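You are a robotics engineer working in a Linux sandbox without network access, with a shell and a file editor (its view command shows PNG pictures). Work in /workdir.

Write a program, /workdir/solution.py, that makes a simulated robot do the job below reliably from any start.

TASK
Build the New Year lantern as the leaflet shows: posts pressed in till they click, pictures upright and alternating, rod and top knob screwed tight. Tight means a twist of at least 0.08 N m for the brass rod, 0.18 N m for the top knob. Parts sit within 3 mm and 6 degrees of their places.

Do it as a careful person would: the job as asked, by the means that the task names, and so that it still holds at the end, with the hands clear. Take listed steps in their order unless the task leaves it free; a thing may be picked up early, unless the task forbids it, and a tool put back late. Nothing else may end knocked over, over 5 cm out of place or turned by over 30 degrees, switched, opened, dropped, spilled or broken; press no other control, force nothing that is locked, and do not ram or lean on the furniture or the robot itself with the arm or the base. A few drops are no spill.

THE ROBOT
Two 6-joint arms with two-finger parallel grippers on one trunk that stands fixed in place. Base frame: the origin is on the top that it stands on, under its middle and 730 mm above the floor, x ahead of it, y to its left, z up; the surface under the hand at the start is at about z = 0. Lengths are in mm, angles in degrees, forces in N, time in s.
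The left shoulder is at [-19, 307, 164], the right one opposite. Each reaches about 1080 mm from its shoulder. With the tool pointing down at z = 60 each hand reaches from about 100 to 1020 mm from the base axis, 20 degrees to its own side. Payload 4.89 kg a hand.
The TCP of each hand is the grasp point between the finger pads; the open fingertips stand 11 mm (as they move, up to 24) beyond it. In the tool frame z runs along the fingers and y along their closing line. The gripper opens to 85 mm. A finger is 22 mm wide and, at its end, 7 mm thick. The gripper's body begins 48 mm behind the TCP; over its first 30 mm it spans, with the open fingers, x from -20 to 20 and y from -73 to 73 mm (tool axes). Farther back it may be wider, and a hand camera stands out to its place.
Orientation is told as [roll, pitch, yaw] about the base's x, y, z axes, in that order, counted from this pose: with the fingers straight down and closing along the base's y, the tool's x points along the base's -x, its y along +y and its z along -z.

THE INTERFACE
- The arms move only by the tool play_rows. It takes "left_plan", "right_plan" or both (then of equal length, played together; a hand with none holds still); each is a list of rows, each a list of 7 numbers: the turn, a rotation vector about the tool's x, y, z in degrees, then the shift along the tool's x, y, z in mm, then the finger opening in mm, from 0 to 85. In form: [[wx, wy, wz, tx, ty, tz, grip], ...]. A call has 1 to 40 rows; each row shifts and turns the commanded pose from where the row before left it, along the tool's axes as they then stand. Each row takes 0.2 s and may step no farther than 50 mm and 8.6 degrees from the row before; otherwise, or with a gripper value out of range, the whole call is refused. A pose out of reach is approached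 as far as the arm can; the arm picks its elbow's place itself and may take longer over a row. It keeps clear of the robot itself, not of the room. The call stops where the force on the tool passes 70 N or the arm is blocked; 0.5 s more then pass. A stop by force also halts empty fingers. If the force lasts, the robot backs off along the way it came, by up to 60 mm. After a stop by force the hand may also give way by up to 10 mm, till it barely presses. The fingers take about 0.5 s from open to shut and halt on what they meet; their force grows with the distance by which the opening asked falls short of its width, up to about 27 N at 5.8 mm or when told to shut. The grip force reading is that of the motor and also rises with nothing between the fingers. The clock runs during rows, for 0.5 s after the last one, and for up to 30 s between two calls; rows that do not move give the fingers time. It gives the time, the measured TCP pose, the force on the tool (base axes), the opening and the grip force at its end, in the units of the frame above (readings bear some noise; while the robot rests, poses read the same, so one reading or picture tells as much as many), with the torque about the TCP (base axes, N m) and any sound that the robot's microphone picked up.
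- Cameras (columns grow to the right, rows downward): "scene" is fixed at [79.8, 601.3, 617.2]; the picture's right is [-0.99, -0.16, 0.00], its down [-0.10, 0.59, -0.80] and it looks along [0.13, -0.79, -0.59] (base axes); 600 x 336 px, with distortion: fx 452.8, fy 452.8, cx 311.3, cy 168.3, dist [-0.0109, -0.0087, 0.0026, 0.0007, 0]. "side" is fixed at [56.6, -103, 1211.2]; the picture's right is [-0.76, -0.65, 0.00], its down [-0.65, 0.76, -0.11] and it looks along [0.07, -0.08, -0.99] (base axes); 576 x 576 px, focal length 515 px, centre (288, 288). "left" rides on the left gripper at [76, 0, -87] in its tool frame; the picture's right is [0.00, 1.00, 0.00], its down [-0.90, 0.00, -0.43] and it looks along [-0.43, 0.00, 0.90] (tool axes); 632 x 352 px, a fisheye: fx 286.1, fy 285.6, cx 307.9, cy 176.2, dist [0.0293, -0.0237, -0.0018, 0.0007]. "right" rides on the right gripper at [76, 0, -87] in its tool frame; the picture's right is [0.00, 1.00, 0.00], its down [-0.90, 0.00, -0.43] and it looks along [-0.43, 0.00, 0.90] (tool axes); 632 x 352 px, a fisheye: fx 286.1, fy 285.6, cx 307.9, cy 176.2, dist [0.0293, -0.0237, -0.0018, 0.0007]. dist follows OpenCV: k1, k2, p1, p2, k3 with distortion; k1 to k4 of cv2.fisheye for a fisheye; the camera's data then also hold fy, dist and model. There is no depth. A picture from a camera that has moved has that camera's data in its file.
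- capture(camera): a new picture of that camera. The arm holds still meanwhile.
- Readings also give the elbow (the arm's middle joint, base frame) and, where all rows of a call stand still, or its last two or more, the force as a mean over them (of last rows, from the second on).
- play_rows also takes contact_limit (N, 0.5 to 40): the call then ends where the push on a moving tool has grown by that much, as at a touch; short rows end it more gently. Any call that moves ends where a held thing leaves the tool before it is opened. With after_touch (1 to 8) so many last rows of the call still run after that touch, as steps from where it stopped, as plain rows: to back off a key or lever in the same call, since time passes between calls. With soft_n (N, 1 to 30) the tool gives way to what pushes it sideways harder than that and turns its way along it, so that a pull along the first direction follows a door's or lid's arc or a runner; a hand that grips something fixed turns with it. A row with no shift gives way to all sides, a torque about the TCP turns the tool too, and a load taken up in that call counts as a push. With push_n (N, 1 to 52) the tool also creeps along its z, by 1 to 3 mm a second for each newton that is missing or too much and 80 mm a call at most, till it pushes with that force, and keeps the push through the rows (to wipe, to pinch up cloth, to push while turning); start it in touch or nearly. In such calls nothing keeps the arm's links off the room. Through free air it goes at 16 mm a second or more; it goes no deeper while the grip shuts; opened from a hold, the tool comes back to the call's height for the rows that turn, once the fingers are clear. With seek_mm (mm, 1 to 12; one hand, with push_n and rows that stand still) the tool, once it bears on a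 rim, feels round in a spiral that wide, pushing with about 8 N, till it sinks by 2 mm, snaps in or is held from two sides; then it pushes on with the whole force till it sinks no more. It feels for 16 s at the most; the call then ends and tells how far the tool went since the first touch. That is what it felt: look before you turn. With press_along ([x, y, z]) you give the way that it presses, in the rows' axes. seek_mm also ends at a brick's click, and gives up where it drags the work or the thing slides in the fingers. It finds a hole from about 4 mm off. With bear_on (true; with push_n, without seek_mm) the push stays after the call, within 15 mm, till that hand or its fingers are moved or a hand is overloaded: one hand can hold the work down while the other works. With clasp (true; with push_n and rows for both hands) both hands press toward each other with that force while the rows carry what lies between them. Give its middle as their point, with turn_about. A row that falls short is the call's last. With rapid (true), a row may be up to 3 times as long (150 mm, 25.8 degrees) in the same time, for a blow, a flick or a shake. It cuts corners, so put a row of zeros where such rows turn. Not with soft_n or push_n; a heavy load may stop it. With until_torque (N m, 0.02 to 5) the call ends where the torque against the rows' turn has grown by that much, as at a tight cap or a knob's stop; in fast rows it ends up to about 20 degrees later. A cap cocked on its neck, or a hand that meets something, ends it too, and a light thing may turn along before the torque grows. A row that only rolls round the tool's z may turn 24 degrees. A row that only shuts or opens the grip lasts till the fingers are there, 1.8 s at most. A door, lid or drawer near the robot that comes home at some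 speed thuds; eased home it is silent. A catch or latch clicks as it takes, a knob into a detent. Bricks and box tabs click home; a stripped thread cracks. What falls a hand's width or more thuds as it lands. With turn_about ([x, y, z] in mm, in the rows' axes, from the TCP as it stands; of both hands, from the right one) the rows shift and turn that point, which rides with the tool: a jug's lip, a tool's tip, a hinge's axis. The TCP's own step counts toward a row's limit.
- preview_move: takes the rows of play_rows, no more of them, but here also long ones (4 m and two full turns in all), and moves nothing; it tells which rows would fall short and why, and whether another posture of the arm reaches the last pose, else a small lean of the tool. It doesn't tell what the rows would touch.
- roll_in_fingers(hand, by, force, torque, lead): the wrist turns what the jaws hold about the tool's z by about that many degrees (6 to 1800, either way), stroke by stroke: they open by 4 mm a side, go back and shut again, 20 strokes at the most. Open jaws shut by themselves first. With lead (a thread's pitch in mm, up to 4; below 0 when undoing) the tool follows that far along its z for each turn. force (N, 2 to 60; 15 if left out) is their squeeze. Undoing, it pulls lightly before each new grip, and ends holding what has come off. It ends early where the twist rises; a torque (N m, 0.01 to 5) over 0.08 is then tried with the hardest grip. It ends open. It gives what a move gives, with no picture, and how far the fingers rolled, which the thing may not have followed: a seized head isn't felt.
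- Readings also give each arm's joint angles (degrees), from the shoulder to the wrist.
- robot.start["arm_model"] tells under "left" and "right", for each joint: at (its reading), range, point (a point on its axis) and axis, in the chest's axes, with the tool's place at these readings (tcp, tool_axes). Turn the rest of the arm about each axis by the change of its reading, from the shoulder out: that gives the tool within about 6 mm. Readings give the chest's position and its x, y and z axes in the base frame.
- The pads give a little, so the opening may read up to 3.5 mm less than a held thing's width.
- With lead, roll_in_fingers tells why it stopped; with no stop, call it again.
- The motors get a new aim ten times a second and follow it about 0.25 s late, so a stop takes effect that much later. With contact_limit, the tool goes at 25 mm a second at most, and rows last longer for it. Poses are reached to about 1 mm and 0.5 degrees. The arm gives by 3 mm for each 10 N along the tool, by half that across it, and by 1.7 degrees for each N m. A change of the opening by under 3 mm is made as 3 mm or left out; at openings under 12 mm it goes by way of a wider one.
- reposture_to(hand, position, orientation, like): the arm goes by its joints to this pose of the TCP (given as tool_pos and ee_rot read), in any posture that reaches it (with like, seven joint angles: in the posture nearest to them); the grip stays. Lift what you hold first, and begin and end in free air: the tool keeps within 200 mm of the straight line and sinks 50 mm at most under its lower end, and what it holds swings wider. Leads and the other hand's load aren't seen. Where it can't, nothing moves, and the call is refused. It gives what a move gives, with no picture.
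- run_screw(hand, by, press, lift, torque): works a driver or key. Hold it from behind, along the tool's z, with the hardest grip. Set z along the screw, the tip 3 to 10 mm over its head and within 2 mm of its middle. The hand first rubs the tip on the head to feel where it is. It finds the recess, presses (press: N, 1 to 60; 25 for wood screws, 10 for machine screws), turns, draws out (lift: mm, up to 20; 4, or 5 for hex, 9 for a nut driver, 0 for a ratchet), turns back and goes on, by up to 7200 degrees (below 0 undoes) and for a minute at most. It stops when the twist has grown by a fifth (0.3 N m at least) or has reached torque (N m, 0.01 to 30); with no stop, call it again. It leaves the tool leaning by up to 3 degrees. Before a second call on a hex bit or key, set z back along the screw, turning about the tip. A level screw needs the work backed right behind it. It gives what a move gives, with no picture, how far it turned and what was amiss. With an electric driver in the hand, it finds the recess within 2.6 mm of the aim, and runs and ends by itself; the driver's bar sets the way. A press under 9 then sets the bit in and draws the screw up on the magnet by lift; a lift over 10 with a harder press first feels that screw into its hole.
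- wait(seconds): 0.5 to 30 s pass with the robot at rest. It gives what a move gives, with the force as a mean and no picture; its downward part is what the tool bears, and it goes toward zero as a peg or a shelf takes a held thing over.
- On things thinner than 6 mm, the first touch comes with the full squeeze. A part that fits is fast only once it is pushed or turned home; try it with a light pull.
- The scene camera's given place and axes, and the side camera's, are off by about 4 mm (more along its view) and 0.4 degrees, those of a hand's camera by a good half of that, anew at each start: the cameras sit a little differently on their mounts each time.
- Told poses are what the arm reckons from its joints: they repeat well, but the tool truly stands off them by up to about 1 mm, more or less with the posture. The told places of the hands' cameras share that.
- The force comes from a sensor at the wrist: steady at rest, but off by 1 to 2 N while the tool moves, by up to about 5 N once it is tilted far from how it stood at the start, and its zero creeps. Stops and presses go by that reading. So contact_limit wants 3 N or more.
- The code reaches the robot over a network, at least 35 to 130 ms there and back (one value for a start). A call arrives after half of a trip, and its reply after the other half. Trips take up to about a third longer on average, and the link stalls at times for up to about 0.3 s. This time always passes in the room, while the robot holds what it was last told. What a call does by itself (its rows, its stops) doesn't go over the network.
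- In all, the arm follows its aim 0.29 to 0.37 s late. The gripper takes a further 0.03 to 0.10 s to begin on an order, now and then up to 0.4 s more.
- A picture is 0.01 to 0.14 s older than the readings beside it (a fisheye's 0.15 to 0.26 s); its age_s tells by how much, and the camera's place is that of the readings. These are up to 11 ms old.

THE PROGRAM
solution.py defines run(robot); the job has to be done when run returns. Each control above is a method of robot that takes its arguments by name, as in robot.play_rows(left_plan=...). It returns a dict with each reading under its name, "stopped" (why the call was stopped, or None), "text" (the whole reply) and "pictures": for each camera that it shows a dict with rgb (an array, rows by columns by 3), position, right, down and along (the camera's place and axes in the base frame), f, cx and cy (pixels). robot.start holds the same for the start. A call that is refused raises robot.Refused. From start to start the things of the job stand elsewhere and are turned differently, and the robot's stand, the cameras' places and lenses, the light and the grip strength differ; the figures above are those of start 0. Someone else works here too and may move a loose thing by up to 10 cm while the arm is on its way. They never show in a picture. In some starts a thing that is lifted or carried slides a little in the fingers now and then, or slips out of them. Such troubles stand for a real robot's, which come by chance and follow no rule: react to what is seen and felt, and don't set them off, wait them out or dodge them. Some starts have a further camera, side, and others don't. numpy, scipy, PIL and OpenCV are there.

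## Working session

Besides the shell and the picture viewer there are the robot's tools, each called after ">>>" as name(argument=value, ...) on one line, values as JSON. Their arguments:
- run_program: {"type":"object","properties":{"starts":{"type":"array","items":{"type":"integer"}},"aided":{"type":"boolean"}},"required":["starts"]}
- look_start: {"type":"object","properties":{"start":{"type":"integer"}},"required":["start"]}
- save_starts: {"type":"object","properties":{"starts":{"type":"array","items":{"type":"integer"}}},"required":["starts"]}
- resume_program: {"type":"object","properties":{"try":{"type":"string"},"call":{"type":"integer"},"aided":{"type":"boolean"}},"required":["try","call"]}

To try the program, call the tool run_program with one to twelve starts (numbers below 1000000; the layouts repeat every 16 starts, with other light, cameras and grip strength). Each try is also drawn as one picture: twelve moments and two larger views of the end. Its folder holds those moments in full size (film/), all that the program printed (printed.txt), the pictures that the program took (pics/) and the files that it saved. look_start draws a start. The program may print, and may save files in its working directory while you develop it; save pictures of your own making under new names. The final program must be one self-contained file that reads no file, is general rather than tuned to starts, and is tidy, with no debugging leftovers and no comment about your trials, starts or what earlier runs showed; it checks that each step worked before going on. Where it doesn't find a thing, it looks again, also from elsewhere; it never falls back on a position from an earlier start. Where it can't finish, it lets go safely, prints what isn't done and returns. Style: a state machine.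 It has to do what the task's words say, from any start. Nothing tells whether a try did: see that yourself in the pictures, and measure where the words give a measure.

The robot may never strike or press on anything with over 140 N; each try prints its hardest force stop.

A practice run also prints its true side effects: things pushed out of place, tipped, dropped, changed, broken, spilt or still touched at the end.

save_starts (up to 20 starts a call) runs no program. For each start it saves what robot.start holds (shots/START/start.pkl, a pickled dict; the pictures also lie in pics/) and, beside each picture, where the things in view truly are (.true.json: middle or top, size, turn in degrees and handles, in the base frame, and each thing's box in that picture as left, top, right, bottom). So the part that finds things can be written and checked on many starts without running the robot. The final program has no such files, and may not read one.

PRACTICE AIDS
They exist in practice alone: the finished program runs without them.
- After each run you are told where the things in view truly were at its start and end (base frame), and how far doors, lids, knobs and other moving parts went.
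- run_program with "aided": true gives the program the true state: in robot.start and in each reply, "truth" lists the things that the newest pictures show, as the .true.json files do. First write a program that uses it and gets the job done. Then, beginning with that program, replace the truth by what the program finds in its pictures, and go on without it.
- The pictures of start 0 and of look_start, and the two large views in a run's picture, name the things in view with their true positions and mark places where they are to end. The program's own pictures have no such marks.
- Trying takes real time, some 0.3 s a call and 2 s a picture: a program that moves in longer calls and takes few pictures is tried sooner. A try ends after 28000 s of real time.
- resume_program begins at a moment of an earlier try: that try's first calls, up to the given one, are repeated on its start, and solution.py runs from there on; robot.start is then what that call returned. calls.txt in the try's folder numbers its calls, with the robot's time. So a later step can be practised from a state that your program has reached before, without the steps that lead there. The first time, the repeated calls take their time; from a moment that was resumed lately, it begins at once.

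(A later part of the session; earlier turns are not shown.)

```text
[305 926s]   see post ok q 0.82 tone 0.69 moved [ 1.1 -0.4 -0.1] 0.5 err [ 0.4 -0.2 -1.2] yaw 0 tilt 73.4/73
[308 931s]   grasp post gap 13.4 F [ 1.  -1.  -0.3] off [-0.2  0.2  0.1]
[309 933s] bring cpu 218
[309 933s]   SABOTAGE row 12 of 28
Trouble: the post slipped out of the fingers.
[310 938s] recover cpu 218
[310 938s] search cpu 218
[317 954s]   cand post 1.86 q 0.85 tone 0.92 at [ 499.9 -592.2   21.5] z [-0.7  0.6  0.3] err [-0.1 -0.2  0.5] yaw 0 tilt 72.6/73
[317 954s]   cand post 1.74 q 0.73 tone 0.86 at [ 499.8 -591.8   16.8] z [-0.8  0.6  0.2] err [-0.2  0.2 -4.2] yaw 0 tilt 80.6/73
[317 954s]   cand post 1.69 q 0.68 tone 0.93 at [ 498.6 -591.3   21.3] z [ 0.7 -0.6 -0.3] err [-1.4  0.7  0.3] yaw 0 tilt 106.0/73
[323 975s]   cand post 1.82 q 0.67 tone 0.93 at [ 500.  -591.8   21.9] z [-0.7  0.6  0.3] err [0.  0.2 0.9] yaw 0 tilt 72.4/73
[323 975s]   cand post 1.68 q 0.53 tone 0.93 at [ 497.9 -590.1   23.6] z [ 0.7 -0.6 -0.3] err [-2.1  1.9  2.6] yaw 0 tilt 104.9/73
[323 975s]   cand post 1.46 q 0.50 tone 0.69 at [ 498.5 -593.7    7. ] z [-0.8  0.6  0. ] err [ -1.5  -1.7 -14. ] yaw 0 tilt 90.0/73
[323 975s] resume cpu 222
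[323 975s] next_step cpu 222
[323 975s] fetch cpu 229
[323 975s]   move post [ 543.3 -626.9    4.1] z [-0. -4. -9.] to [ 128.2 -767.9   10. ] z [ 2.  8. -5.] merit 0.25 w 14
[326 996s]   see post ok q 0.67 tone 0.69 moved [ 0.1  0.4 -0.3] 0.2 err [-0.1  0.4  0.6] yaw 0 tilt 72.4/73
[329 1001s]   grasp post gap 13.4 F [ 1.2  0.  -2. ] off [-0.1  0.1  0.1]
[330 1003s] bring cpu 230
[331 1005s]   stop: stopped in row 7 (right hand): the held thing left the tool F [ 0.6 -1.  -2. ] p [ 486.5 -571.7  168.9]
Trouble: the post slipped out of the fingers.
[331 1005s] recover cpu 230
[331 1005s] resume cpu 230
[331 1005s] tidy cpu 230
[333 1010s]   see rack ok q 0.80 tone None moved [-1.6 -1.9  0. ] -0.0 
[333 1010s]   see blossom pane ok q 0.95 tone 0.76 moved [0.2 0.  0. ] -0.0 err [ 0.1  0.8 -0. ] yaw -0 tilt 0.3/0
[336 1017s]   grasp blossom pane gap 3.8 F [ 1.7  0.  -2.7] off [ 0.  -0.  -0.1]
[340 1026s]   see rack ok q 0.68 tone None moved [-0.7  1.4  0. ] -0.3 
[340 1026s] tidy cpu 231
[340 1026s] finish cpu 231
Not done: the post is not in place; the crown is not in place; the blossom pane is not in place; the bamboo pane is not in place; the roof is not in place; the jade ring is not in place; the top knob is not in place.

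start 6: the program ran to its end; ended at 1606 s after 541 calls; force stops 0; side effects: none; picture: runs/034_start6/film.png
truly, at the start (base frame, mm): lantern base middle [308.0, -433.0, 19.0], turned 6.0 degrees; light ring middle [159.0, -917.0, 10.0], turned -95.0 degrees; lantern crown middle [421.0, -212.0, 5.0], turned 93.0 degrees; blossom pane middle [225.0, -130.0, 69.0], turned 0.0 degrees; blossom pane middle [225.0, -166.0, 69.0], turned 0.0 degrees; blossom pane middle [225.0, -202.0, 69.0], turned 0.0 degrees; bamboo pane middle [225.0, -238.0, 69.0], turned 0.0 degrees; bamboo pane middle [225.0, -274.0, 69.0], turned 0.0 degrees; bamboo pane middle [225.0, -310.0, 69.0], turned 0.0 degrees; lantern roof middle [428.0, -677.0, 28.0], turned -90.0 degrees; jade ring middle [495.0, -816.0, 5.0], turned -88.0 degrees; brass rod middle [266.0, -750.0, 92.0], turned -163.0 degrees; lantern post middle [210.0, -640.0, 69.0], turned -163.0 degrees; lantern post middle [221.0, -678.0, 69.0], turned -163.0 degrees; lantern post middle [233.0, -717.0, 69.0], turned -163.0 degrees; lantern post middle [252.0, -627.0, 69.0], turned -163.0 degrees
truly, at the end (base frame, mm): lantern base middle [432.0, -431.0, 19.0], turned -117.0 degrees; light ring middle [431.0, -430.0, 36.0], turned 58.0 degrees; shade tube middle [431.0, -430.0, 71.0], turned -140.0 degrees; lantern crown middle [432.0, -431.0, 121.0], turned -58.0 degrees; blossom pane middle [434.0, -492.0, 77.0], turned 2.0 degrees; blossom pane middle [378.0, -402.0, 77.0], turned 62.0 degrees; blossom pane middle [483.0, -399.0, 77.0], turned 122.0 degrees; bamboo pane middle [429.0, -370.0, 77.0], turned 2.0 degrees; bamboo pane middle [381.0, -463.0, 77.0], turned 122.0 degrees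; bamboo pane middle [486.0, -458.0, 77.0], turned -117.0 degrees; lantern roof middle [432.0, -430.0, 154.0], turned 2.0 degrees; jade ring middle [431.0, -431.0, 187.0], turned -118.0 degrees; brass rod middle [432.0, -431.0, 114.0], turned 163.0 degrees; lantern post middle [502.0, -428.0, 74.0], turned 152.0 degrees; lantern post middle [394.0, -372.0, 74.0], turned 78.0 degrees; lantern post middle [469.0, -490.0, 74.0], turned 63.0 degrees
0/0
[501 1374s]   see jade ring ok q 0.95 tone 0.93 moved [-1.   0.4  1.3] -0.0 err [-0.8  0.4  1.3] yaw 0 tilt 0.5/0
[501 1374s]   check jade ring True 1.3
[501 1374s] next_step cpu 130
[501 1374s] fetch cpu 131
[501 1374s]   move top knob [  38. -786.    0.] z [  0.   0. -10.] to [ 432.2 -430.   199.4] z [  0.   0. -10.] merit 1.30 w 28
[503 1380s]   see top knob ok q 0.63 tone 1.0 moved [-2.6  1.   0. ] 0.0 
[506 1387s]   grasp top knob gap 27.5 F [-0.1 -0.7 -0.7] off [-0.6  0.3 -0.1]
[507 1388s] bring cpu 131
[509 1396s]   see top knob ok q 0.72 tone 0.83 moved [-0.1 -0.1  0.1] 0.0 
[509 1396s]   see top knob ok q 0.72 tone 0.86 moved [-0.  -0.1  0. ] 0.0 
[509 1396s]   see base ok q 0.76 tone None moved [0.3 0.3 0. ] 0.0 err [ 0.5  1.3 -0.5] yaw 0 tilt 0.0/0
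[511 1400s]   stop: stopped in row 12 (right hand): LIM F [-0.1 -0.2 -1. ] p [ 435.7 -421.1  227. ]
[511 1400s]   lower [0.3 0.3 0.1] F [-0.1 -0.2 -1. ]
[513 1402s]   see top knob ok q 0.72 tone 0.84 moved [ 0.3 -0.1 -0. ] 0.0 
[514 1405s] fit cpu 131
[515 1406s]   stop: stopped in row 6 (right hand): LIM F [-1.8 -0.5 -1. ] p [ 430.3 -429.3  225.4]
[515 1406s]   lower [-1.  -0.4 -0.3] F [-1.8 -0.5 -1. ]
[515 1406s] tighten cpu 131
[516 1470s]   screw None [ 431.5 -430.2  222.2] {'right_torque': [0.05, 0.03, 0.0], 'right_finger_gap': 41.6, 'fingers rolled': 1050.0}
[517 1532s]   screw None [ 431.4 -430.5  218.6] {'right_torque': [-0.02, 0.0, 0.01], 'right_finger_gap': 41.3, 'fingers rolled': 900.0}
[518 1567s]   screw the twist at the wrist rose to the torque asked for [ 431.5 -430.6  217.8] {'right_torque': [0.04, 0.02, 0.0], 'right_finger_gap': 40.8, 'fingers rolled': 231.0}
[520 1570s] check cpu 132
[521 1570s]   see base ok q 0.62 tone None moved [-0.9 -0.6  0. ] -0.2 err [-0.4  0.7 -0.5] yaw -0 tilt 0.0/0
[521 1570s]   see top knob ok q 0.61 tone 1.0 moved [-0.5 -0.3 -1.9] 0.0 
[521 1570s]   check top knob True -1.9
[521 1570s] next_step cpu 132
[521 1570s] tidy cpu 132
[523 1574s]   see rack ok q 0.64 tone 0.63 moved [-0.4 13.1  0. ] -0.3 
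[526 1581s]   grasp rack gap 64.0 F [-0.2 -0.9 -0.1] off [-0.4 -0.2 -0.1]
[530 1589s]   see rack ok q 0.58 tone 0.89 moved [ 1.2 -0.8  0. ] -1.7 
[530 1589s] tidy cpu 132
[532 1590s]   see rack ok q 0.61 tone 0.99 moved [-1.6  0.5  0. ] 1.8 
[535 1597s]   grasp rack gap 64.0 F [-1.2 -1.1  0.3] off [-0.  -0.   0.2]
[539 1602s]   see rack ok q 0.59 tone 0.99 moved [ 0.1 -0.1  0. ] 0.3 
[539 1602s] tidy cpu 133
[539 1602s] finish cpu 133
The lantern is built.

start 7: the program ran to its end; ended at 765 s after 243 calls; force stops 0; side effects: ln shade on the floor; picture: runs/034_start7/film.png
truly, at the start (base frame, mm): lantern base middle [162.0, -169.0, 19.0], turned 20.0 degrees; light ring middle [112.0, -548.0, 10.0], turned -140.0 degrees; shade tube middle [131.0, 196.0, 35.0], turned 132.0 degrees; lantern crown middle [420.0, -114.0, 5.0], turned 174.0 degrees; blossom pane middle [306.0, 193.0, 69.0], turned -10.0 degrees; blossom pane middle [299.0, 158.0, 69.0], turned -10.0 degrees; blossom pane middle [293.0, 122.0, 69.0], turned -10.0 degrees; bamboo pane middle [286.0, 87.0, 69.0], turned -10.0 degrees; bamboo pane middle [280.0, 51.0, 69.0], turned -10.0 degrees; bamboo pane middle [273.0, 16.0, 69.0], turned -10.0 degrees; lantern roof middle [434.0, -348.0, 28.0], turned -84.0 degrees; brass rod middle [240.0, -452.0, 92.0], turned -179.0 degrees; lantern post middle [215.0, -330.0, 69.0], turned -179.0 degrees; lantern post middle [216.0, -370.0, 69.0], turned -179.0 degrees; lantern post middle [217.0, -410.0, 69.0], turned -179.0 degrees; lantern post middle [259.0, -329.0, 69.0], turned -179.0 degrees
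truly, at the end (base frame, mm): lantern base middle [534.0, -526.0, 19.0], turned -44.0 degrees; light ring middle [533.0, -526.0, 36.0], turned -93.0 degrees; shade tube middle [-45.0, -938.0, -703.0], turned 94.0 degrees; lantern crown middle [420.0, -114.0, 5.0], turned 174.0 degrees; blossom pane middle [306.0, 193.0, 69.0], turned -10.0 degrees; blossom pane middle [299.0, 158.0, 69.0], turned -10.0 degrees; blossom pane middle [293.0, 122.0, 69.0], turned -10.0 degrees; bamboo pane middle [286.0, 87.0, 69.0], turned -10.0 degrees; bamboo pane middle [280.0, 51.0, 69.0], turned -10.0 degrees; bamboo pane middle [273.0, 16.0, 69.0], turned -10.0 degrees; lantern roof middle [434.0, -348.0, 28.0], turned -84.0 degrees; jade ring middle [32.0, -313.0, 5.0], turned -100.0 degrees; brass rod middle [534.0, -526.0, 114.0], turned 162.0 degrees; lantern post middle [231.0, -327.0, 69.0], turned -178.0 degrees; lantern post middle [232.0, -367.0, 69.0], turned -179.0 degrees; lantern post middle [232.0, -407.0, 69.0], turned -179.0 degrees
2s]   cand shade tube 1.19 q 0.12 tone 0.92 at [  89.3 -826.7   27.5] z [-0.8 -0.6  0. ] err [134.3 111.3 730.5] yaw 0 tilt 90.0/90
[210 664s]   cand shade tube 1.28 q 0.17 tone 0.92 at [ 107.5 -841.9   27.5] z [0.2 1.  0. ] err [152.5  96.1 730.5] yaw 0 tilt 90.0/90
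[210 664s]   cand shade tube 1.18 q 0.12 tone 0.97 at [  71.8 -857.9   27.5] z [-1.   0.2  0. ] err [116.8  80.1 730.5] yaw 0 tilt 90.0/90
[210 664s]   cand shade tube 1.08 q 0.16 tone 0.96 at [ 106.  -841.4   23.4] z [ 0.2  1.  -0. ] err [151.   96.6 726.4] yaw 0 tilt 91.4/90
[221 699s]   cand shade tube 1.42 q 0.27 tone 0.91 at [ 122.4 -826.6   27.5] z [-0.9  0.5  0. ] err [167.4 111.4 730.5] yaw 0 tilt 90.0/90
[221 699s]   cand shade tube 1.34 q 0.40 tone 0.87 at [  83.4 -817.5    3.8] z [-0.8  0.5  0.1] err [128.4 120.5 706.8] yaw 0 tilt 84.5/90
[221 699s]   cand shade tube 1.27 q 0.33 tone 0.91 at [ 118.  -828.3   20.3] z [-0.9  0.5 -0.1] err [163.  109.7 723.3] yaw 0 tilt 96.1/90
[227 716s]   cand shade tube 1.41 q 0.29 tone 0.94 at [ 110.4 -837.9   27.5] z [0.5 0.9 0. ] err [155.4 100.1 730.5] yaw 0 tilt 90.0/90
[227 716s]   cand shade tube 1.29 q 0.38 tone 0.94 at [ 113.2 -839.4   22.3] z [0.5 0.9 0. ] err [158.2  98.6 725.3] yaw 0 tilt 89.6/90
[227 716s]   cand shade tube 1.28 q 0.21 tone 0.94 at [ 110.1 -837.7   27.5] z [-0.5 -0.9  0. ] err [155.1 100.3 730.5] yaw 0 tilt 90.0/90
[233 728s]   cand shade tube 1.17 q 0.26 tone 0.96 at [  82.3 -823.1   13.2] z [0.5 0.9 0. ] err [127.3 114.9 716.2] yaw 0 tilt 87.6/90
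[233 728s]   cand shade tube 1.09 q 0.24 tone 0.88 at [ 117.1 -833.8   16.2] z [ 0.9 -0.5  0.1] err [162.1 104.2 719.2] yaw 0 tilt 83.6/90
[233 728s]   cand shade tube 1.00 q 0.09 tone 0.93 at [  85.  -828.8   27.5] z [ 1.  -0.   0.2] err [130.  109.2 730.5] yaw 0 tilt 78.7/90
The shade tube was not found.
[233 728s] resume cpu 93
[233 728s] next_step cpu 93
Trouble: the shade tube has not been seen.
[233 728s] recover cpu 93
[233 728s] resume cpu 93
[233 728s] tidy cpu 93
[236 746s]   see stand ok q 0.45 tone None moved [-2.1  2.   0. ] -0.1 
[239 753s]   grasp stand gap 76.0 F [-1.2  0.6  1.7] off [0.5 0.5 0.4]
[243 765s]   see stand ok q 0.48 tone None moved [-0.4  0.1  0. ] -0.6 
[243 765s] tidy cpu 95
[243 765s] finish cpu 95
Not done: the shade tube is not in place; the post is not in place; the crown is not in place; the blossom pane is not in place; the bamboo pane is not in place; the roof is not in place; the jade ring is not in place; the top knob is not in place.

start 8: the program ran to its end; ended at 1346 s after 500 calls; force stops 0; side effects: none; picture: runs/034_start8/film.png
truly, at the start (base frame, mm): lantern base middle [372.0, -363.0, 19.0], turned -1.0 degrees; light ring middle [45.0, -744.0, 10.0], turned -96.0 degrees; shade tube middle [335.0, -204.0, 35.0], turned 126.0 degrees; lantern crown middle [391.0, -24.0, 5.0], turned -69.0 degrees; blossom pane middle [58.0, -113.0, 69.0], turned 35.0 degrees; blossom pane middle [79.0, -142.0, 69.0], turned 35.0 degrees; blossom pane middle [100.0, -171.0, 69.0], turned 35.0 degrees; bamboo pane middle [121.0, -201.0, 69.0], turned 35.0 degrees; bamboo pane middle [143.0, -227.0, 69.0], turned 35.0 degrees; bamboo pane middle [163.0, -259.0, 69.0], turned 35.0 degrees; lantern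 roof middle [380.0, -657.0, 28.0], turned -83.0 degrees; jade ring middle [393.0, -830.0, 5.0], turned 62.0 degrees; brass rod middle [192.0, -656.0, 92.0], turned 169.0 degrees; lantern post middle [193.0, -532.0, 69.0], turned 169.0 degrees; lantern post middle [186.0, -572.0, 69.0], turned 169.0 degrees; lantern post middle [178.0, -611.0, 69.0], turned 169.0 degrees
truly, at the end (base frame, mm): lantern base middle [418.0, -320.0, 19.0], turned -1.0 degrees; light ring middle [418.0, -321.0, 36.0], turned -156.0 degrees; shade tube middle [418.0, -320.0, 71.0], turned -26.0 degrees; lantern crown middle [418.0, -320.0, 121.0], turned 59.0 degrees; blossom pane middle [471.0, -292.0, 77.0], turned -61.0 degrees; blossom pane middle [416.0, -381.0, 77.0], turned -1.0 degrees; blossom pane middle [366.0, -289.0, 77.0], turned 59.0 degrees; bamboo pane middle [152.0, -158.0, 69.0], turned 87.0 degrees; bamboo pane middle [44.0, -154.0, 69.0], turned 88.0 degrees; bamboo pane middle [419.0, -260.0, 77.0], turned 179.0 degrees; lantern roof middle [380.0, -657.0, 28.0], turned -83.0 degrees; jade ring middle [393.0, -830.0, 5.0], turned 62.0 degrees; brass rod middle [418.0, -320.0, 114.0], turned 180.0 degrees; lantern post middle [488.0, -322.0, 74.0], turned 12.0 degrees; lantern post middle [348.0, -319.0, 74.0], turned 89.0 degrees; lantern post middle [454.0, -261.0, 74.0], turned 104.0 degrees
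fingers.
[483 1309s] recover cpu 113
[483 1309s] resume cpu 113
[483 1309s] fetch cpu 113
[483 1309s]   move bamboo pane [  45.8 -155.4   54.4] z [ 0.  3. -9.] to [  44.6 -154.8    6. ] z [ 0.  3. -9.] merit 1.18 w 4
[483 1309s] bring cpu 113
[486 1316s]   see bamboo pane NO q 0.68 tone 0.29 moved [  0.4  -0.3 -13.5] -0.5 err [  0.7   3.9 -13.3] yaw -1 tilt 0.4/0
[486 1316s]   see bamboo pane NO q 0.46 tone 0.2 moved [ 0.6 -0.1 -0. ] -0.1 err [0.5 4.  0.2] yaw -0 tilt 0.6/0
Trouble: the bamboo pane is not seen in the fingers.
[486 1316s] recover cpu 113
[486 1316s] resume cpu 113
[486 1316s] fetch cpu 113
[486 1316s]   move bamboo pane [  44.3 -153.3   54.2] z [ 0.  3. -9.] to [  44.6 -154.8    6. ] z [ 0.  3. -9.] merit 1.18 w 4
[486 1316s] bring cpu 113
[489 1323s]   see bamboo pane NO q 0.39 tone 0.29 moved [  0.3   0.4 -15.2] -0.4 err [  0.5   4.6 -15.3] yaw -1 tilt 0.4/0
[489 1323s]   see bamboo pane NO q 0.51 tone 0.29 moved [ 0.6  1.7 -0. ] -0.2 err [ 0.6  6.  -0.1] yaw -0 tilt 0.3/0
Trouble: the bamboo pane is not seen in the fingers.
[489 1323s] recover cpu 113
[489 1323s] resume cpu 113
[489 1323s] fetch cpu 113
[489 1323s]   move bamboo pane [  43.8 -154.9   54.9] z [ 0.  3. -9.] to [  44.6 -154.8    6. ] z [ 0.  3. -9.] merit 1.18 w 4
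[489 1323s] bring cpu 113
[492 1330s]   see bamboo pane NO q 0.65 tone 0.33 moved [  0.3   0.1 -18.7] -0.3 err [  0.8   3.4 -16.1] yaw -1 tilt 0.1/1
[492 1330s]   see bamboo pane NO q 0.64 tone 0.19 moved [-0.4 -2.3  0. ] 0.1 err [0.5 1.  2.6] yaw -0 tilt 0.2/1
Trouble: the bamboo pane is not seen in the fingers.
[492 1330s] recover cpu 113
[492 1330s] resume cpu 113
[492 1330s] fetch cpu 113
[492 1330s]   move bamboo pane [  44.6 -154.6   54.6] z [ 0.  3. -9.] to [  44.6 -154.8    6. ] z [ 0.  3. -9.] merit 1.18 w 4
[492 1330s] bring cpu 113
[495 1337s]   see bamboo pane NO q 0.66 tone 0.25 moved [-0.3  0.6 -1.6] 0.4 err [0.6 3.  8.8] yaw 0 tilt 0.2/3
[495 1337s]   see bamboo pane NO q 0.68 tone 0.25 moved [-0.7  0.6 -0. ] 0.2 err [ 0.4  3.1 10.3] yaw -0 tilt 0.1/3
Trouble: the bamboo pane is not seen in the fingers.
[495 1337s] recover cpu 113
[495 1337s] resume cpu 113
[495 1337s] finish cpu 113
[496 1339s]   stop: stopped in row 10 (right hand): LIM F [-0.5 -1.6  1. ] p [  44.6 -158.3  149.6]
[496 1339s]   lower [ 0.5  0.6 16.8] F [-0.5 -1.6  1. ]
Not done: the bamboo pane is not in place; the roof is not in place; the jade ring is not in place; the top knob is not in place; the rack is not back in its place.

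start 10: the program ran to its end; ended at 932 s after 316 calls; force stops 9, the hardest at 119 N; side effects: none; picture: runs/034_start10/film.png
truly, at the start (base frame, mm): lantern base middle [320.0, -655.0, 19.0], turned -158.0 degrees; light ring middle [32.0, -1041.0, 10.0], turned 113.0 degrees; shade tube middle [312.0, -208.0, 35.0], turned 109.0 degrees; lantern crown middle [410.0, -394.0, 5.0], turned 6.0 degrees; blossom pane middle [204.0, -293.0, 69.0], turned 2.0 degrees; blossom pane middle [205.0, -329.0, 69.0], turned 2.0 degrees; blossom pane middle [206.0, -365.0, 69.0], turned 2.0 degrees; bamboo pane middle [207.0, -401.0, 69.0], turned 2.0 degrees; bamboo pane middle [208.0, -437.0, 69.0], turned 2.0 degrees; bamboo pane middle [209.0, -473.0, 69.0], turned 2.0 degrees; lantern roof middle [402.0, -895.0, 28.0], turned -86.0 degrees; jade ring middle [180.0, -989.0, 5.0], turned 65.0 degrees; brass rod middle [123.0, -843.0, 92.0], turned -172.0 degrees; lantern post middle [84.0, -725.0, 69.0], turned -172.0 degrees; lantern post middle [90.0, -765.0, 69.0], turned -172.0 degrees; lantern post middle [95.0, -805.0, 69.0], turned -172.0 degrees
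truly, at the end (base frame, mm): lantern base middle [319.0, -555.0, 19.0], turned -156.0 degrees; light ring middle [32.0, -1041.0, 10.0], turned 113.0 degrees; shade tube middle [312.0, -208.0, 35.0], turned 109.0 degrees; lantern crown middle [410.0, -394.0, 5.0], turned 6.0 degrees; blossom pane middle [197.0, -628.0, 69.0], turned 2.0 degrees; blossom pane middle [198.0, -665.0, 69.0], turned 1.0 degrees; blossom pane middle [199.0, -700.0, 69.0], turned 1.0 degrees; bamboo pane middle [200.0, -738.0, 69.0], turned 1.0 degrees; bamboo pane middle [200.0, -772.0, 69.0], turned 1.0 degrees; bamboo pane middle [201.0, -808.0, 69.0], turned 1.0 degrees; lantern roof middle [338.0, -900.0, 28.0], turned -88.0 degrees; jade ring middle [180.0, -989.0, 5.0], turned 65.0 degrees; brass rod middle [319.0, -555.0, 114.0], turned -110.0 degrees; lantern post middle [84.0, -725.0, 69.0], turned -172.0 degrees; lantern post middle [90.0, -765.0, 69.0], turned -172.0 degrees; lantern post middle [95.0, -804.0, 69.0], turned -172.0 degrees
3 152.7  82. ] z [-0.2 -0.1 -1. ] err [-102.7  707.7  -32. ] yaw 0 tilt 164.8/0
[293 874s]   cand rod 0.79 q 0.44 tone 0.24 at [196.6  94.4  87.5] z [0. 0. 1.] err [-122.4  649.4  -26.5] yaw 0 tilt 0.0/0
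[293 874s]   cand rod 0.73 q 0.40 tone 0.47 at [197.5 135.2  86.2] z [-0.  -0.2  1. ] err [-121.5  690.2  -27.8] yaw 0 tilt 9.5/0
[293 874s] resume cpu 132
[293 874s] next_step cpu 132
[293 874s] unblock cpu 133
Trouble: the rod cannot be taken as it seems to lie.
[293 874s] recover cpu 133
[293 874s] resume cpu 133
[293 874s] tidy cpu 133
[296 888s]   see rack ok q 0.79 tone None moved [3.7 1.5 0. ] 0.2 
[296 888s]   see blossom pane NO q 0.12 tone None moved [-3.3 -0.1 -0. ] -0.0 err [-4.   1.6 -0. ] yaw 0 tilt 0.3/1
Trouble: the blossom pane is not where it was.
[296 888s] recover cpu 134
[296 888s] search cpu 134
[302 900s]   cand blossom pane 1.65 q 0.36 tone 0.95 at [ 307.8 -857.    27.7] z [ 0.6  0.8 -0.2] err [ 108.8 -157.   -41.3] yaw -54 tilt 102.4/0
[302 900s]   cand blossom pane 1.46 q 0.78 tone 0.73 at [ 197.1 -665.5   69.3] z [ 0. -0.  1.] err [-0.9 -0.5  0.3] yaw -1 tilt 1.1/1
[302 900s]   cand blossom pane 1.38 q 0.47 tone 0.81 at [ 292.  -843.2   62. ] z [-0. -0. -1.] err [  93.  -143.2   -7. ] yaw -54 tilt 178.5/0
[308 912s]   cand blossom pane 1.39 q 0.36 tone 0.85 at [ 307.4 -839.5   62.5] z [ 0. -0. -1.] err [ 108.4 -139.5   -6.5] yaw -15 tilt 178.1/0
[308 912s]   cand blossom pane 1.37 q 0.31 tone 0.79 at [ 295.8 -854.3    2. ] z [ 0.9  0.5 -0. ] err [  96.8 -154.3  -67. ] yaw -61 tilt 90.0/0
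[308 912s]   cand blossom pane 1.35 q 0.29 tone 0.77 at [ 283.5 -842.    63. ] z [0. 0. 1.] err [  84.5 -142.    -6. ] yaw 47 tilt 0.0/0
[314 926s]   cand blossom pane 1.33 q 0.85 tone 0.75 at [ 197.5 -665.1   68.5] z [-0. -0.  1.] err [-0.5 -0.1 -0.5] yaw -0 tilt 1.1/1
[314 926s]   cand blossom pane 1.33 q 0.85 tone 0.75 at [ 197.5 -665.1   68.5] z [-0. -0.  1.] err [-0.5 -0.1 -0.5] yaw -0 tilt 1.1/1
[314 926s]   cand blossom pane 1.18 q 0.60 tone 0.68 at [ 192.4 -666.1   65.5] z [-0.4  0.   0.9] err [-5.6 -1.1 -3.5] yaw -4 tilt 23.0/1
[314 926s] resume cpu 138
[314 926s] tidy cpu 138
[314 926s] finish cpu 140
Not done: the rod is not in place; the light ring is not in place; the shade tube is not in place; the post is not in place; the crown is not in place; the blossom pane is not in place; the bamboo pane is not in place; the roof is not in place; the jade ring is not in place; the top knob is not in place; the rack is not back in its place.

start 11: the program ran to its end; ended at 583 s after 271 calls; force stops 0; side effects: none; picture: runs/034_start11/film.png
truly, at the start (base frame, mm): lantern base middle [303.0, -537.0, 19.0], turned -178.0 degrees; light ring middle [223.0, -975.0, 10.0], turned 176.0 degrees; shade tube middle [327.0, -167.0, 35.0], turned -85.0 degrees; lantern crown middle [353.0, -329.0, 5.0], turned 86.0 degrees; blossom pane middle [203.0, -190.0, 69.0], turned -6.0 degrees; blossom pane middle [199.0, -225.0, 69.0], turned -6.0 degrees; blossom pane middle [196.0, -261.0, 69.0], turned -6.0 degrees; bamboo pane middle [192.0, -297.0, 69.0], turned -6.0 degrees; bamboo pane middle [189.0, -333.0, 69.0], turned -6.0 degrees; bamboo pane middle [185.0, -369.0, 69.0], turned -6.0 degrees; lantern roof middle [407.0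, -773.0, 28.0], turned 80.0 degrees; jade ring middle [297.0, -1018.0, 5.0], turned 34.0 degrees; brass rod middle [185.0, -804.0, 92.0], turned 170.0 degrees; lantern post middle [186.0, -680.0, 69.0], turned 170.0 degrees; lantern post middle [178.0, -720.0, 69.0], turned 170.0 degrees; lantern post middle [171.0, -759.0, 69.0], turned 170.0 degrees
truly, at the end (base frame, mm): lantern base middle [411.0, -542.0, 19.0], turned 122.0 degrees; light ring middle [223.0, -975.0, 10.0], turned 176.0 degrees; shade tube middle [327.0, -167.0, 35.0], turned -85.0 degrees; lantern crown middle [353.0, -329.0, 5.0], turned 86.0 degrees; blossom pane middle [204.0, -185.0, 69.0], turned 1.0 degrees; blossom pane middle [204.0, -221.0, 69.0], turned 1.0 degrees; blossom pane middle [205.0, -257.0, 69.0], turned 1.0 degrees; bamboo pane middle [206.0, -295.0, 69.0], turned 1.0 degrees; bamboo pane middle [207.0, -329.0, 69.0], turned 1.0 degrees; bamboo pane middle [207.0, -365.0, 69.0], turned 1.0 degrees; lantern roof middle [407.0, -773.0, 28.0], turned 80.0 degrees; jade ring middle [297.0, -1018.0, 5.0], turned 34.0 degrees; brass rod middle [186.0, -764.0, 81.0], turned 43.0 degrees; lantern post middle [186.0, -681.0, 69.0], turned 171.0 degrees; lantern post middle [180.0, -721.0, 69.0], turned 171.0 degrees; lantern post middle [172.0, -760.0, 69.0], turned 171.0 degrees
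: stopped in row 6 (right hand): LIM F [ 0.9 -3.2 -0.4] p [ 186.7 -824.7  127.6]
[239 519s]   lower [-0.9  0.6 18.9] F [ 0.9 -3.2 -0.4]
[241 522s]   stop: stopped in row 6 (right hand): LIM F [ 0.5 -3.  -0.7] p [ 191.3 -823.7  127.5]
[241 522s]   lower [ 0.5 -0.2 18.8] F [ 0.5 -3.  -0.7]
[243 525s]   stop: stopped in row 6 (right hand): LIM F [ 1.1 -3.5 -1.4] p [ 188.3 -827.1  127.3]
[243 525s]   lower [-0.3  0.  18.6] F [ 1.1 -3.5 -1.4]
[245 528s]   stop: stopped in row 5 (right hand): LIM F [ 1.1 -4.1 -1.3] p [ 188.9 -823.4  127.7]
[245 528s]   lower [ 0.2  0.1 19. ] F [ 1.1 -4.1 -1.3]
[247 531s]   stop: stopped in row 5 (right hand): LIM F [ 0.9 -3.4 -1. ] p [ 190.6 -827.1  127.4]
[247 531s]   lower [-0.1  0.1 18.7] F [ 0.9 -3.4 -1. ]
Trouble: the rod does not go in.
[247 531s] recover cpu 101
[248 533s] resume cpu 101
[248 533s] fetch cpu 101
[248 533s]   move rod [ 188.3 -806.1   43.9] z [-1.  9. -5.] to [ 187.6 -804.6    5. ] z [ 2.  9. -5.] merit 1.30 w 14
[248 533s] bring cpu 101
[251 537s]   see rod ok q 0.64 tone 0.9 moved [  0.1   0.2 -13.8] 0.0 err [-1.  -0.5  5. ] yaw 0 tilt 0.2/179
[251 537s]   see stand ok q 0.64 tone None moved [-1.1 -0.3  0. ] 0.5 
[253 539s] fit cpu 101
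[254 542s]   stop: stopped in row 14 (right hand): LIM F [-0.1 -2.7  0.5] p [ 184.2 -824.7  127.7]
[254 542s]   lower [0.1 0.  5. ] F [-0.1 -2.7  0.5]
[256 546s] check cpu 101
[257 546s]   see stand ok q 0.47 tone None moved [ 0.5 -0.4  0. ] -0.6 
[257 546s] next_step cpu 102
[257 546s] fetch cpu 103
[257 546s]   move rod [ 186.9 -805.3    5. ] z [  0.   0. -10.] to [ 410.8 -542.1   34. ] z [  0.   0. -10.] merit 1.30 w 14
[259 550s]   see stand NO q 0.42 tone None moved [1.3 0.  0. ] 0.7 
Trouble: the stand is not where it was.
[259 550s] recover cpu 103
[260 553s] resume cpu 103
[260 553s] tidy cpu 103
[262 559s]   see rack ok q 0.76 tone None moved [0.4 1.3 0. ] 0.2 
[262 559s]   see bamboo pane ok q 0.93 tone 1.0 moved [0.2 0.2 0. ] 0.1 err [ 0.2  0.4 -0. ] yaw -1 tilt 0.2/0
[265 567s]   grasp bamboo pane gap 4.2 F [ 1.8 -0.2  0.7] off [-0.1  0.3  0.2]
[269 579s]   see rack ok q 0.62 tone None moved [0.3 2.1 0. ] -0.9 
[269 579s] tidy cpu 103
[269 579s] finish cpu 103
Not done: the rod is not in place; the light ring is not in place; the shade tube is not in place; the post is not in place; the crown is not in place; the blossom pane is not in place; the bamboo pane is not in place; the roof is not in place; the jade ring is not in place; the top knob is not in place.

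start 12: the program ran to its end; ended at 1445 s after 470 calls; force stops 0; side effects: none; picture: runs/034_start12/film.png
truly, at the start (base frame, mm): lantern base middle [278.0, -410.0, 19.0], turned 16.0 degrees; light ring middle [335.0, -829.0, 10.0], turned 162.0 degrees; shade tube middle [143.0, -162.0, 35.0], turned -77.0 degrees; lantern crown middle [414.0, -49.0, 5.0], turned 149.0 degrees; blossom pane middle [245.0, -93.0, 69.0], turned -4.0 degrees; blossom pane middle [242.0, -129.0, 69.0], turned -4.0 degrees; blossom pane middle [240.0, -165.0, 69.0], turned -4.0 degrees; bamboo pane middle [238.0, -201.0, 69.0], turned -4.0 degrees; bamboo pane middle [235.0, -237.0, 69.0], turned -4.0 degrees; bamboo pane middle [233.0, -273.0, 69.0], turned -4.0 degrees; lantern roof middle [420.0, -655.0, 28.0], turned -90.0 degrees; jade ring middle [107.0, -673.0, 5.0], turned -85.0 degrees; brass rod middle [222.0, -685.0, 92.0], turned 163.0 degrees; lantern post middle [236.0, -562.0, 69.0], turned 163.0 degrees; lantern post middle [225.0, -600.0, 69.0], turned 163.0 degrees; lantern post middle [213.0, -639.0, 69.0], turned 163.0 degrees
truly, at the end (base frame, mm): lantern base middle [394.0, -277.0, 19.0], turned -167.0 degrees; light ring middle [395.0, -278.0, 36.0], turned 56.0 degrees; shade tube middle [395.0, -279.0, 71.0], turned -153.0 degrees; lantern crown middle [394.0, -277.0, 121.0], turned 13.0 degrees; blossom pane middle [409.0, -337.0, 77.0], turned 13.0 degrees; blossom pane middle [439.0, -236.0, 77.0], turned -47.0 degrees; blossom pane middle [337.0, -259.0, 77.0], turned 73.0 degrees; bamboo pane middle [381.0, -218.0, 77.0], turned 13.0 degrees; bamboo pane middle [350.0, -319.0, 77.0], turned -47.0 degrees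; bamboo pane middle [452.0, -295.0, 77.0], turned 73.0 degrees; lantern roof middle [394.0, -278.0, 154.0], turned -167.0 degrees; jade ring middle [395.0, -277.0, 187.0], turned -102.0 degrees; brass rod middle [394.0, -277.0, 114.0], turned -172.0 degrees; lantern post middle [374.0, -344.0, 74.0], turned -169.0 degrees; lantern post middle [462.0, -261.0, 74.0], turned 87.0 degrees; lantern post middle [346.0, -226.0, 74.0], turned 120.0 degrees
er [-0.2  0.5  0.2] F [-0.4  0.2  0.5]
[429 1219s] check cpu 147
[430 1219s]   see top knob ok q 0.66 tone 0.98 moved [-0.5  0.5  0. ] 6.0 
[430 1219s] next_step cpu 147
[430 1219s] fetch cpu 148
[430 1219s]   move top knob [  11.5 -767.5    0. ] z [  0.   0. -10.] to [ 394.5 -278.6  199.4] z [  0.   0. -10.] merit 1.30 w 28
[432 1222s]   see top knob ok q 0.58 tone 1.0 moved [ 0.4 -0.   0. ] 0.0 
[435 1228s]   grasp top knob gap 27.5 F [-0.2  0.6  0.4] off [ 0.  -0.3  0.4]
[436 1229s] bring cpu 148
[438 1234s]   see top knob ok q 0.69 tone 0.87 moved [ 0.1 -0.   0.1] 0.0 
[438 1234s]   see top knob ok q 0.67 tone 0.87 moved [ 0.2 -0.  -0. ] -0.0 
[438 1234s]   see base ok q 0.83 tone None moved [-0.2  0.9  0. ] -0.2 err [ 0.2  0.3 -0.5] yaw 0 tilt 0.0/0
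[440 1239s]   stop: stopped in row 12 (right hand): LIM F [-0.6  0.1  0.4] p [ 394.8 -268.8  227.6]
[440 1239s]   lower [ 0.1  0.4 -0.1] F [-0.6  0.1  0.4]
[442 1241s]   see top knob ok q 0.72 tone 0.87 moved [-0.1  0.1  0. ] -0.0 
[444 1244s] fit cpu 148
[445 1246s]   stop: stopped in row 6 (right hand): LIM F [-0.6  0.5  0.3] p [ 394.1 -278.   226.3]
[445 1246s]   lower [-0.5 -0.2  0. ] F [-0.6  0.5  0.3]
[445 1246s] tighten cpu 148
[446 1310s]   screw None [ 394.4 -277.4  221.5] {'right_torque': [-0.05, 0.08, -0.03], 'right_finger_gap': 40.7, 'fingers rolled': 1050.0}
[447 1372s]   screw None [ 394.8 -277.6  219. ] {'right_torque': [-0.08, 0.01, -0.01], 'right_finger_gap': 40.7, 'fingers rolled': 900.0}
[448 1406s]   screw the twist at the wrist rose to the torque asked for [ 394.  -277.4  218.6] {'right_torque': [-0.06, 0.05, -0.02], 'right_finger_gap': 40.7, 'fingers rolled': 202.0}
[450 1409s] check cpu 148
[451 1409s]   see base ok q 0.70 tone None moved [ 0.3 -0.3  0. ] -0.0 err [ 0.5 -1.  -0.5] yaw 0 tilt 0.0/0
[451 1409s]   see top knob ok q 0.61 tone 1.0 moved [-0.4  0.4 -0.4] -0.0 
[451 1409s]   check top knob True -0.4
[451 1409s] next_step cpu 148
[451 1409s] tidy cpu 148
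[454 1420s]   see rack ok q 0.61 tone 0.99 moved [ 2.6 14.1  0. ] -0.3 
[457 1427s]   grasp rack gap 64.0 F [-0.6  1.2  0. ] off [-0.1 -0.1  0.1]
[461 1432s]   see rack ok q 0.63 tone 0.96 moved [ 0.4 -0.9  0. ] 0.3 
[461 1432s] tidy cpu 150
[463 1433s]   see rack ok q 0.62 tone 0.92 moved [0.2 4.8 0. ] -0.3 
[466 1440s]   grasp rack gap 64.0 F [-0.2  1.5 -0.4] off [-0.1  0.   0.2]
[470 1445s]   see rack ok q 0.62 tone 0.91 moved [-0.3 -0.5  0. ] 0.3 
[470 1445s] tidy cpu 150
[470 1445s] finish cpu 150
The lantern is built.

start 13: the program ran to its end; ended at 1562 s after 558 calls; force stops 0; side effects: none; picture: runs/034_start13/film.png
truly, at the start (base frame, mm): lantern base middle [320.0, -465.0, 19.0], turned -12.0 degrees; light ring middle [100.0, -815.0, 10.0], turned 152.0 degrees; shade tube middle [67.0, -210.0, 35.0], turned -100.0 degrees; lantern crown middle [499.0, -240.0, 5.0], turned -8.0 degrees; blossom pane middle [225.0, -130.0, 69.0], turned 0.0 degrees; blossom pane middle [225.0, -166.0, 69.0], turned 0.0 degrees; blossom pane middle [225.0, -202.0, 69.0], turned 0.0 degrees; bamboo pane middle [225.0, -238.0, 69.0], turned 0.0 degrees; bamboo pane middle [225.0, -274.0, 69.0], turned 0.0 degrees; bamboo pane middle [225.0, -310.0, 69.0], turned 0.0 degrees; lantern roof middle [443.0, -690.0, 28.0], turned -92.0 degrees; jade ring middle [89.0, -684.0, 5.0], turned -33.0 degrees; brass rod middle [244.0, -779.0, 92.0], turned 176.0 degrees; lantern post middle [231.0, -656.0, 69.0], turned 176.0 degrees; lantern post middle [228.0, -695.0, 69.0], turned 176.0 degrees; lantern post middle [225.0, -735.0, 69.0], turned 176.0 degrees
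truly, at the end (base frame, mm): lantern base middle [425.0, -455.0, 19.0], turned -135.0 degrees; light ring middle [424.0, -455.0, 36.0], turned 169.0 degrees; shade tube middle [423.0, -456.0, 71.0], turned -149.0 degrees; lantern crown middle [424.0, -454.0, 121.0], turned 165.0 degrees; blossom pane middle [439.0, -396.0, 77.0], turned -15.0 degrees; blossom pane middle [366.0, -471.0, 77.0], turned -74.0 degrees; blossom pane middle [468.0, -498.0, 77.0], turned 45.0 degrees; bamboo pane middle [409.0, -514.0, 77.0], turned -15.0 degrees; bamboo pane middle [382.0, -412.0, 77.0], turned 45.0 degrees; bamboo pane middle [483.0, -439.0, 77.0], turned 105.0 degrees; lantern roof middle [425.0, -455.0, 154.0], turned 165.0 degrees; jade ring middle [425.0, -455.0, 187.0], turned -53.0 degrees; brass rod middle [425.0, -455.0, 114.0], turned 162.0 degrees; lantern post middle [492.0, -472.0, 74.0], turned 135.0 degrees; lantern post middle [357.0, -437.0, 74.0], turned 60.0 degrees; lantern post middle [474.0, -405.0, 74.0], turned 92.0 degrees
ower [ 0.6 -0.5 -0.5] F [-0.6 -0.7  1.2]
[514 1332s] check cpu 132
[515 1332s]   see top knob ok q 0.70 tone 0.99 moved [1.1 0.9 0. ] -2.0 
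[515 1332s] next_step cpu 132
[515 1332s] fetch cpu 133
[515 1332s]   move top knob [ 121.1 -767.1    0. ] z [  0.   0. -10.] to [ 424.7 -455.1  199.4] z [  0.   0. -10.] merit 1.30 w 28
[517 1338s]   see top knob ok q 0.61 tone 1.0 moved [ 0.1 -1.2  0. ] 0.0 
[520 1344s]   grasp top knob gap 27.5 F [-0.3  0.2  0.5] off [-0.1  0.1 -0.1]
[521 1345s] bring cpu 133
[524 1356s]   see top knob ok q 0.70 tone 0.88 moved [-0.  -0.1 -0.3] 0.0 
[524 1356s]   see top knob ok q 0.70 tone 0.88 moved [-0.2 -0.  -0. ] 0.0 
[524 1356s]   see base ok q 0.81 tone None moved [-0.  -0.6  0. ] 0.1 err [-0.3 -0.7 -0.5] yaw -0 tilt 0.0/0
[526 1360s]   stop: stopped in row 12 (right hand): LIM F [-0.2  0.2  0.9] p [ 429.7 -448.6  227. ]
[526 1360s]   lower [ 0.4 -0.2  0.2] F [-0.2  0.2  0.9]
[528 1362s]   see top knob ok q 0.75 tone 0.89 moved [ 0.3 -0.1 -0. ] -0.0 
[531 1366s] fit cpu 133
[532 1368s]   stop: stopped in row 6 (right hand): LIM F [-0.3  0.9  0.9] p [ 424.4 -455.   225.5]
[532 1368s]   lower [-0.5  0.7 -0.3] F [-0.3  0.9  0.9]
[532 1368s] tighten cpu 133
[533 1430s]   screw None [ 424.4 -455.2  221.7] {'right_torque': [-0.07, -0.04, -0.02], 'right_finger_gap': 41.6, 'fingers rolled': 1050.0}
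[534 1490s]   screw None [ 424.3 -454.9  219. ] {'right_torque': [-0.04, 0.06, 0.0], 'right_finger_gap': 42.4, 'fingers rolled': 900.0}
[535 1524s]   screw the twist at the wrist rose to the torque asked for [ 424.5 -454.6  218.6] {'right_torque': [0.0, -0.02, -0.01], 'right_finger_gap': 41.3, 'fingers rolled': 182.0}
[537 1527s] check cpu 133
[538 1527s]   see base ok q 0.72 tone None moved [-0.7  0.6  0. ] -0.3 err [-1.1 -0.1 -0.5] yaw 0 tilt 0.0/0
[538 1527s]   see top knob ok q 0.61 tone 1.0 moved [-0.6  0.3 -0.5] -0.0 
[538 1527s]   check top knob True -0.5
[538 1527s] next_step cpu 133
[538 1527s] tidy cpu 133
[540 1534s]   see rack ok q 0.62 tone 0.76 moved [ 0.8 11.4  0. ] -0.0 
[543 1540s]   grasp rack gap 64.0 F [-0.2 -0.4  1. ] off [ 0.1  0.4 -0.1]
[547 1547s]   see rack ok q 0.61 tone 0.94 moved [ 1.  -0.1  0. ] -0.1 
[547 1547s] tidy cpu 134
[549 1548s]   see rack ok q 0.59 tone 1.0 moved [-0.2  0.3  0. ] 0.0 
[552 1554s]   grasp rack gap 64.0 F [-0.8  0.1  1.1] off [-0.1  0.  -0.1]
[556 1559s]   see rack ok q 0.59 tone 0.92 moved [ 0.7 -0.8  0. ] -0.2 
[556 1559s] tidy cpu 134
[556 1559s] finish cpu 134
The lantern is built.

start 14: the program ran to its end; ended at 991 s after 333 calls; force stops 0; side effects: none; picture: runs/034_start14/film.png
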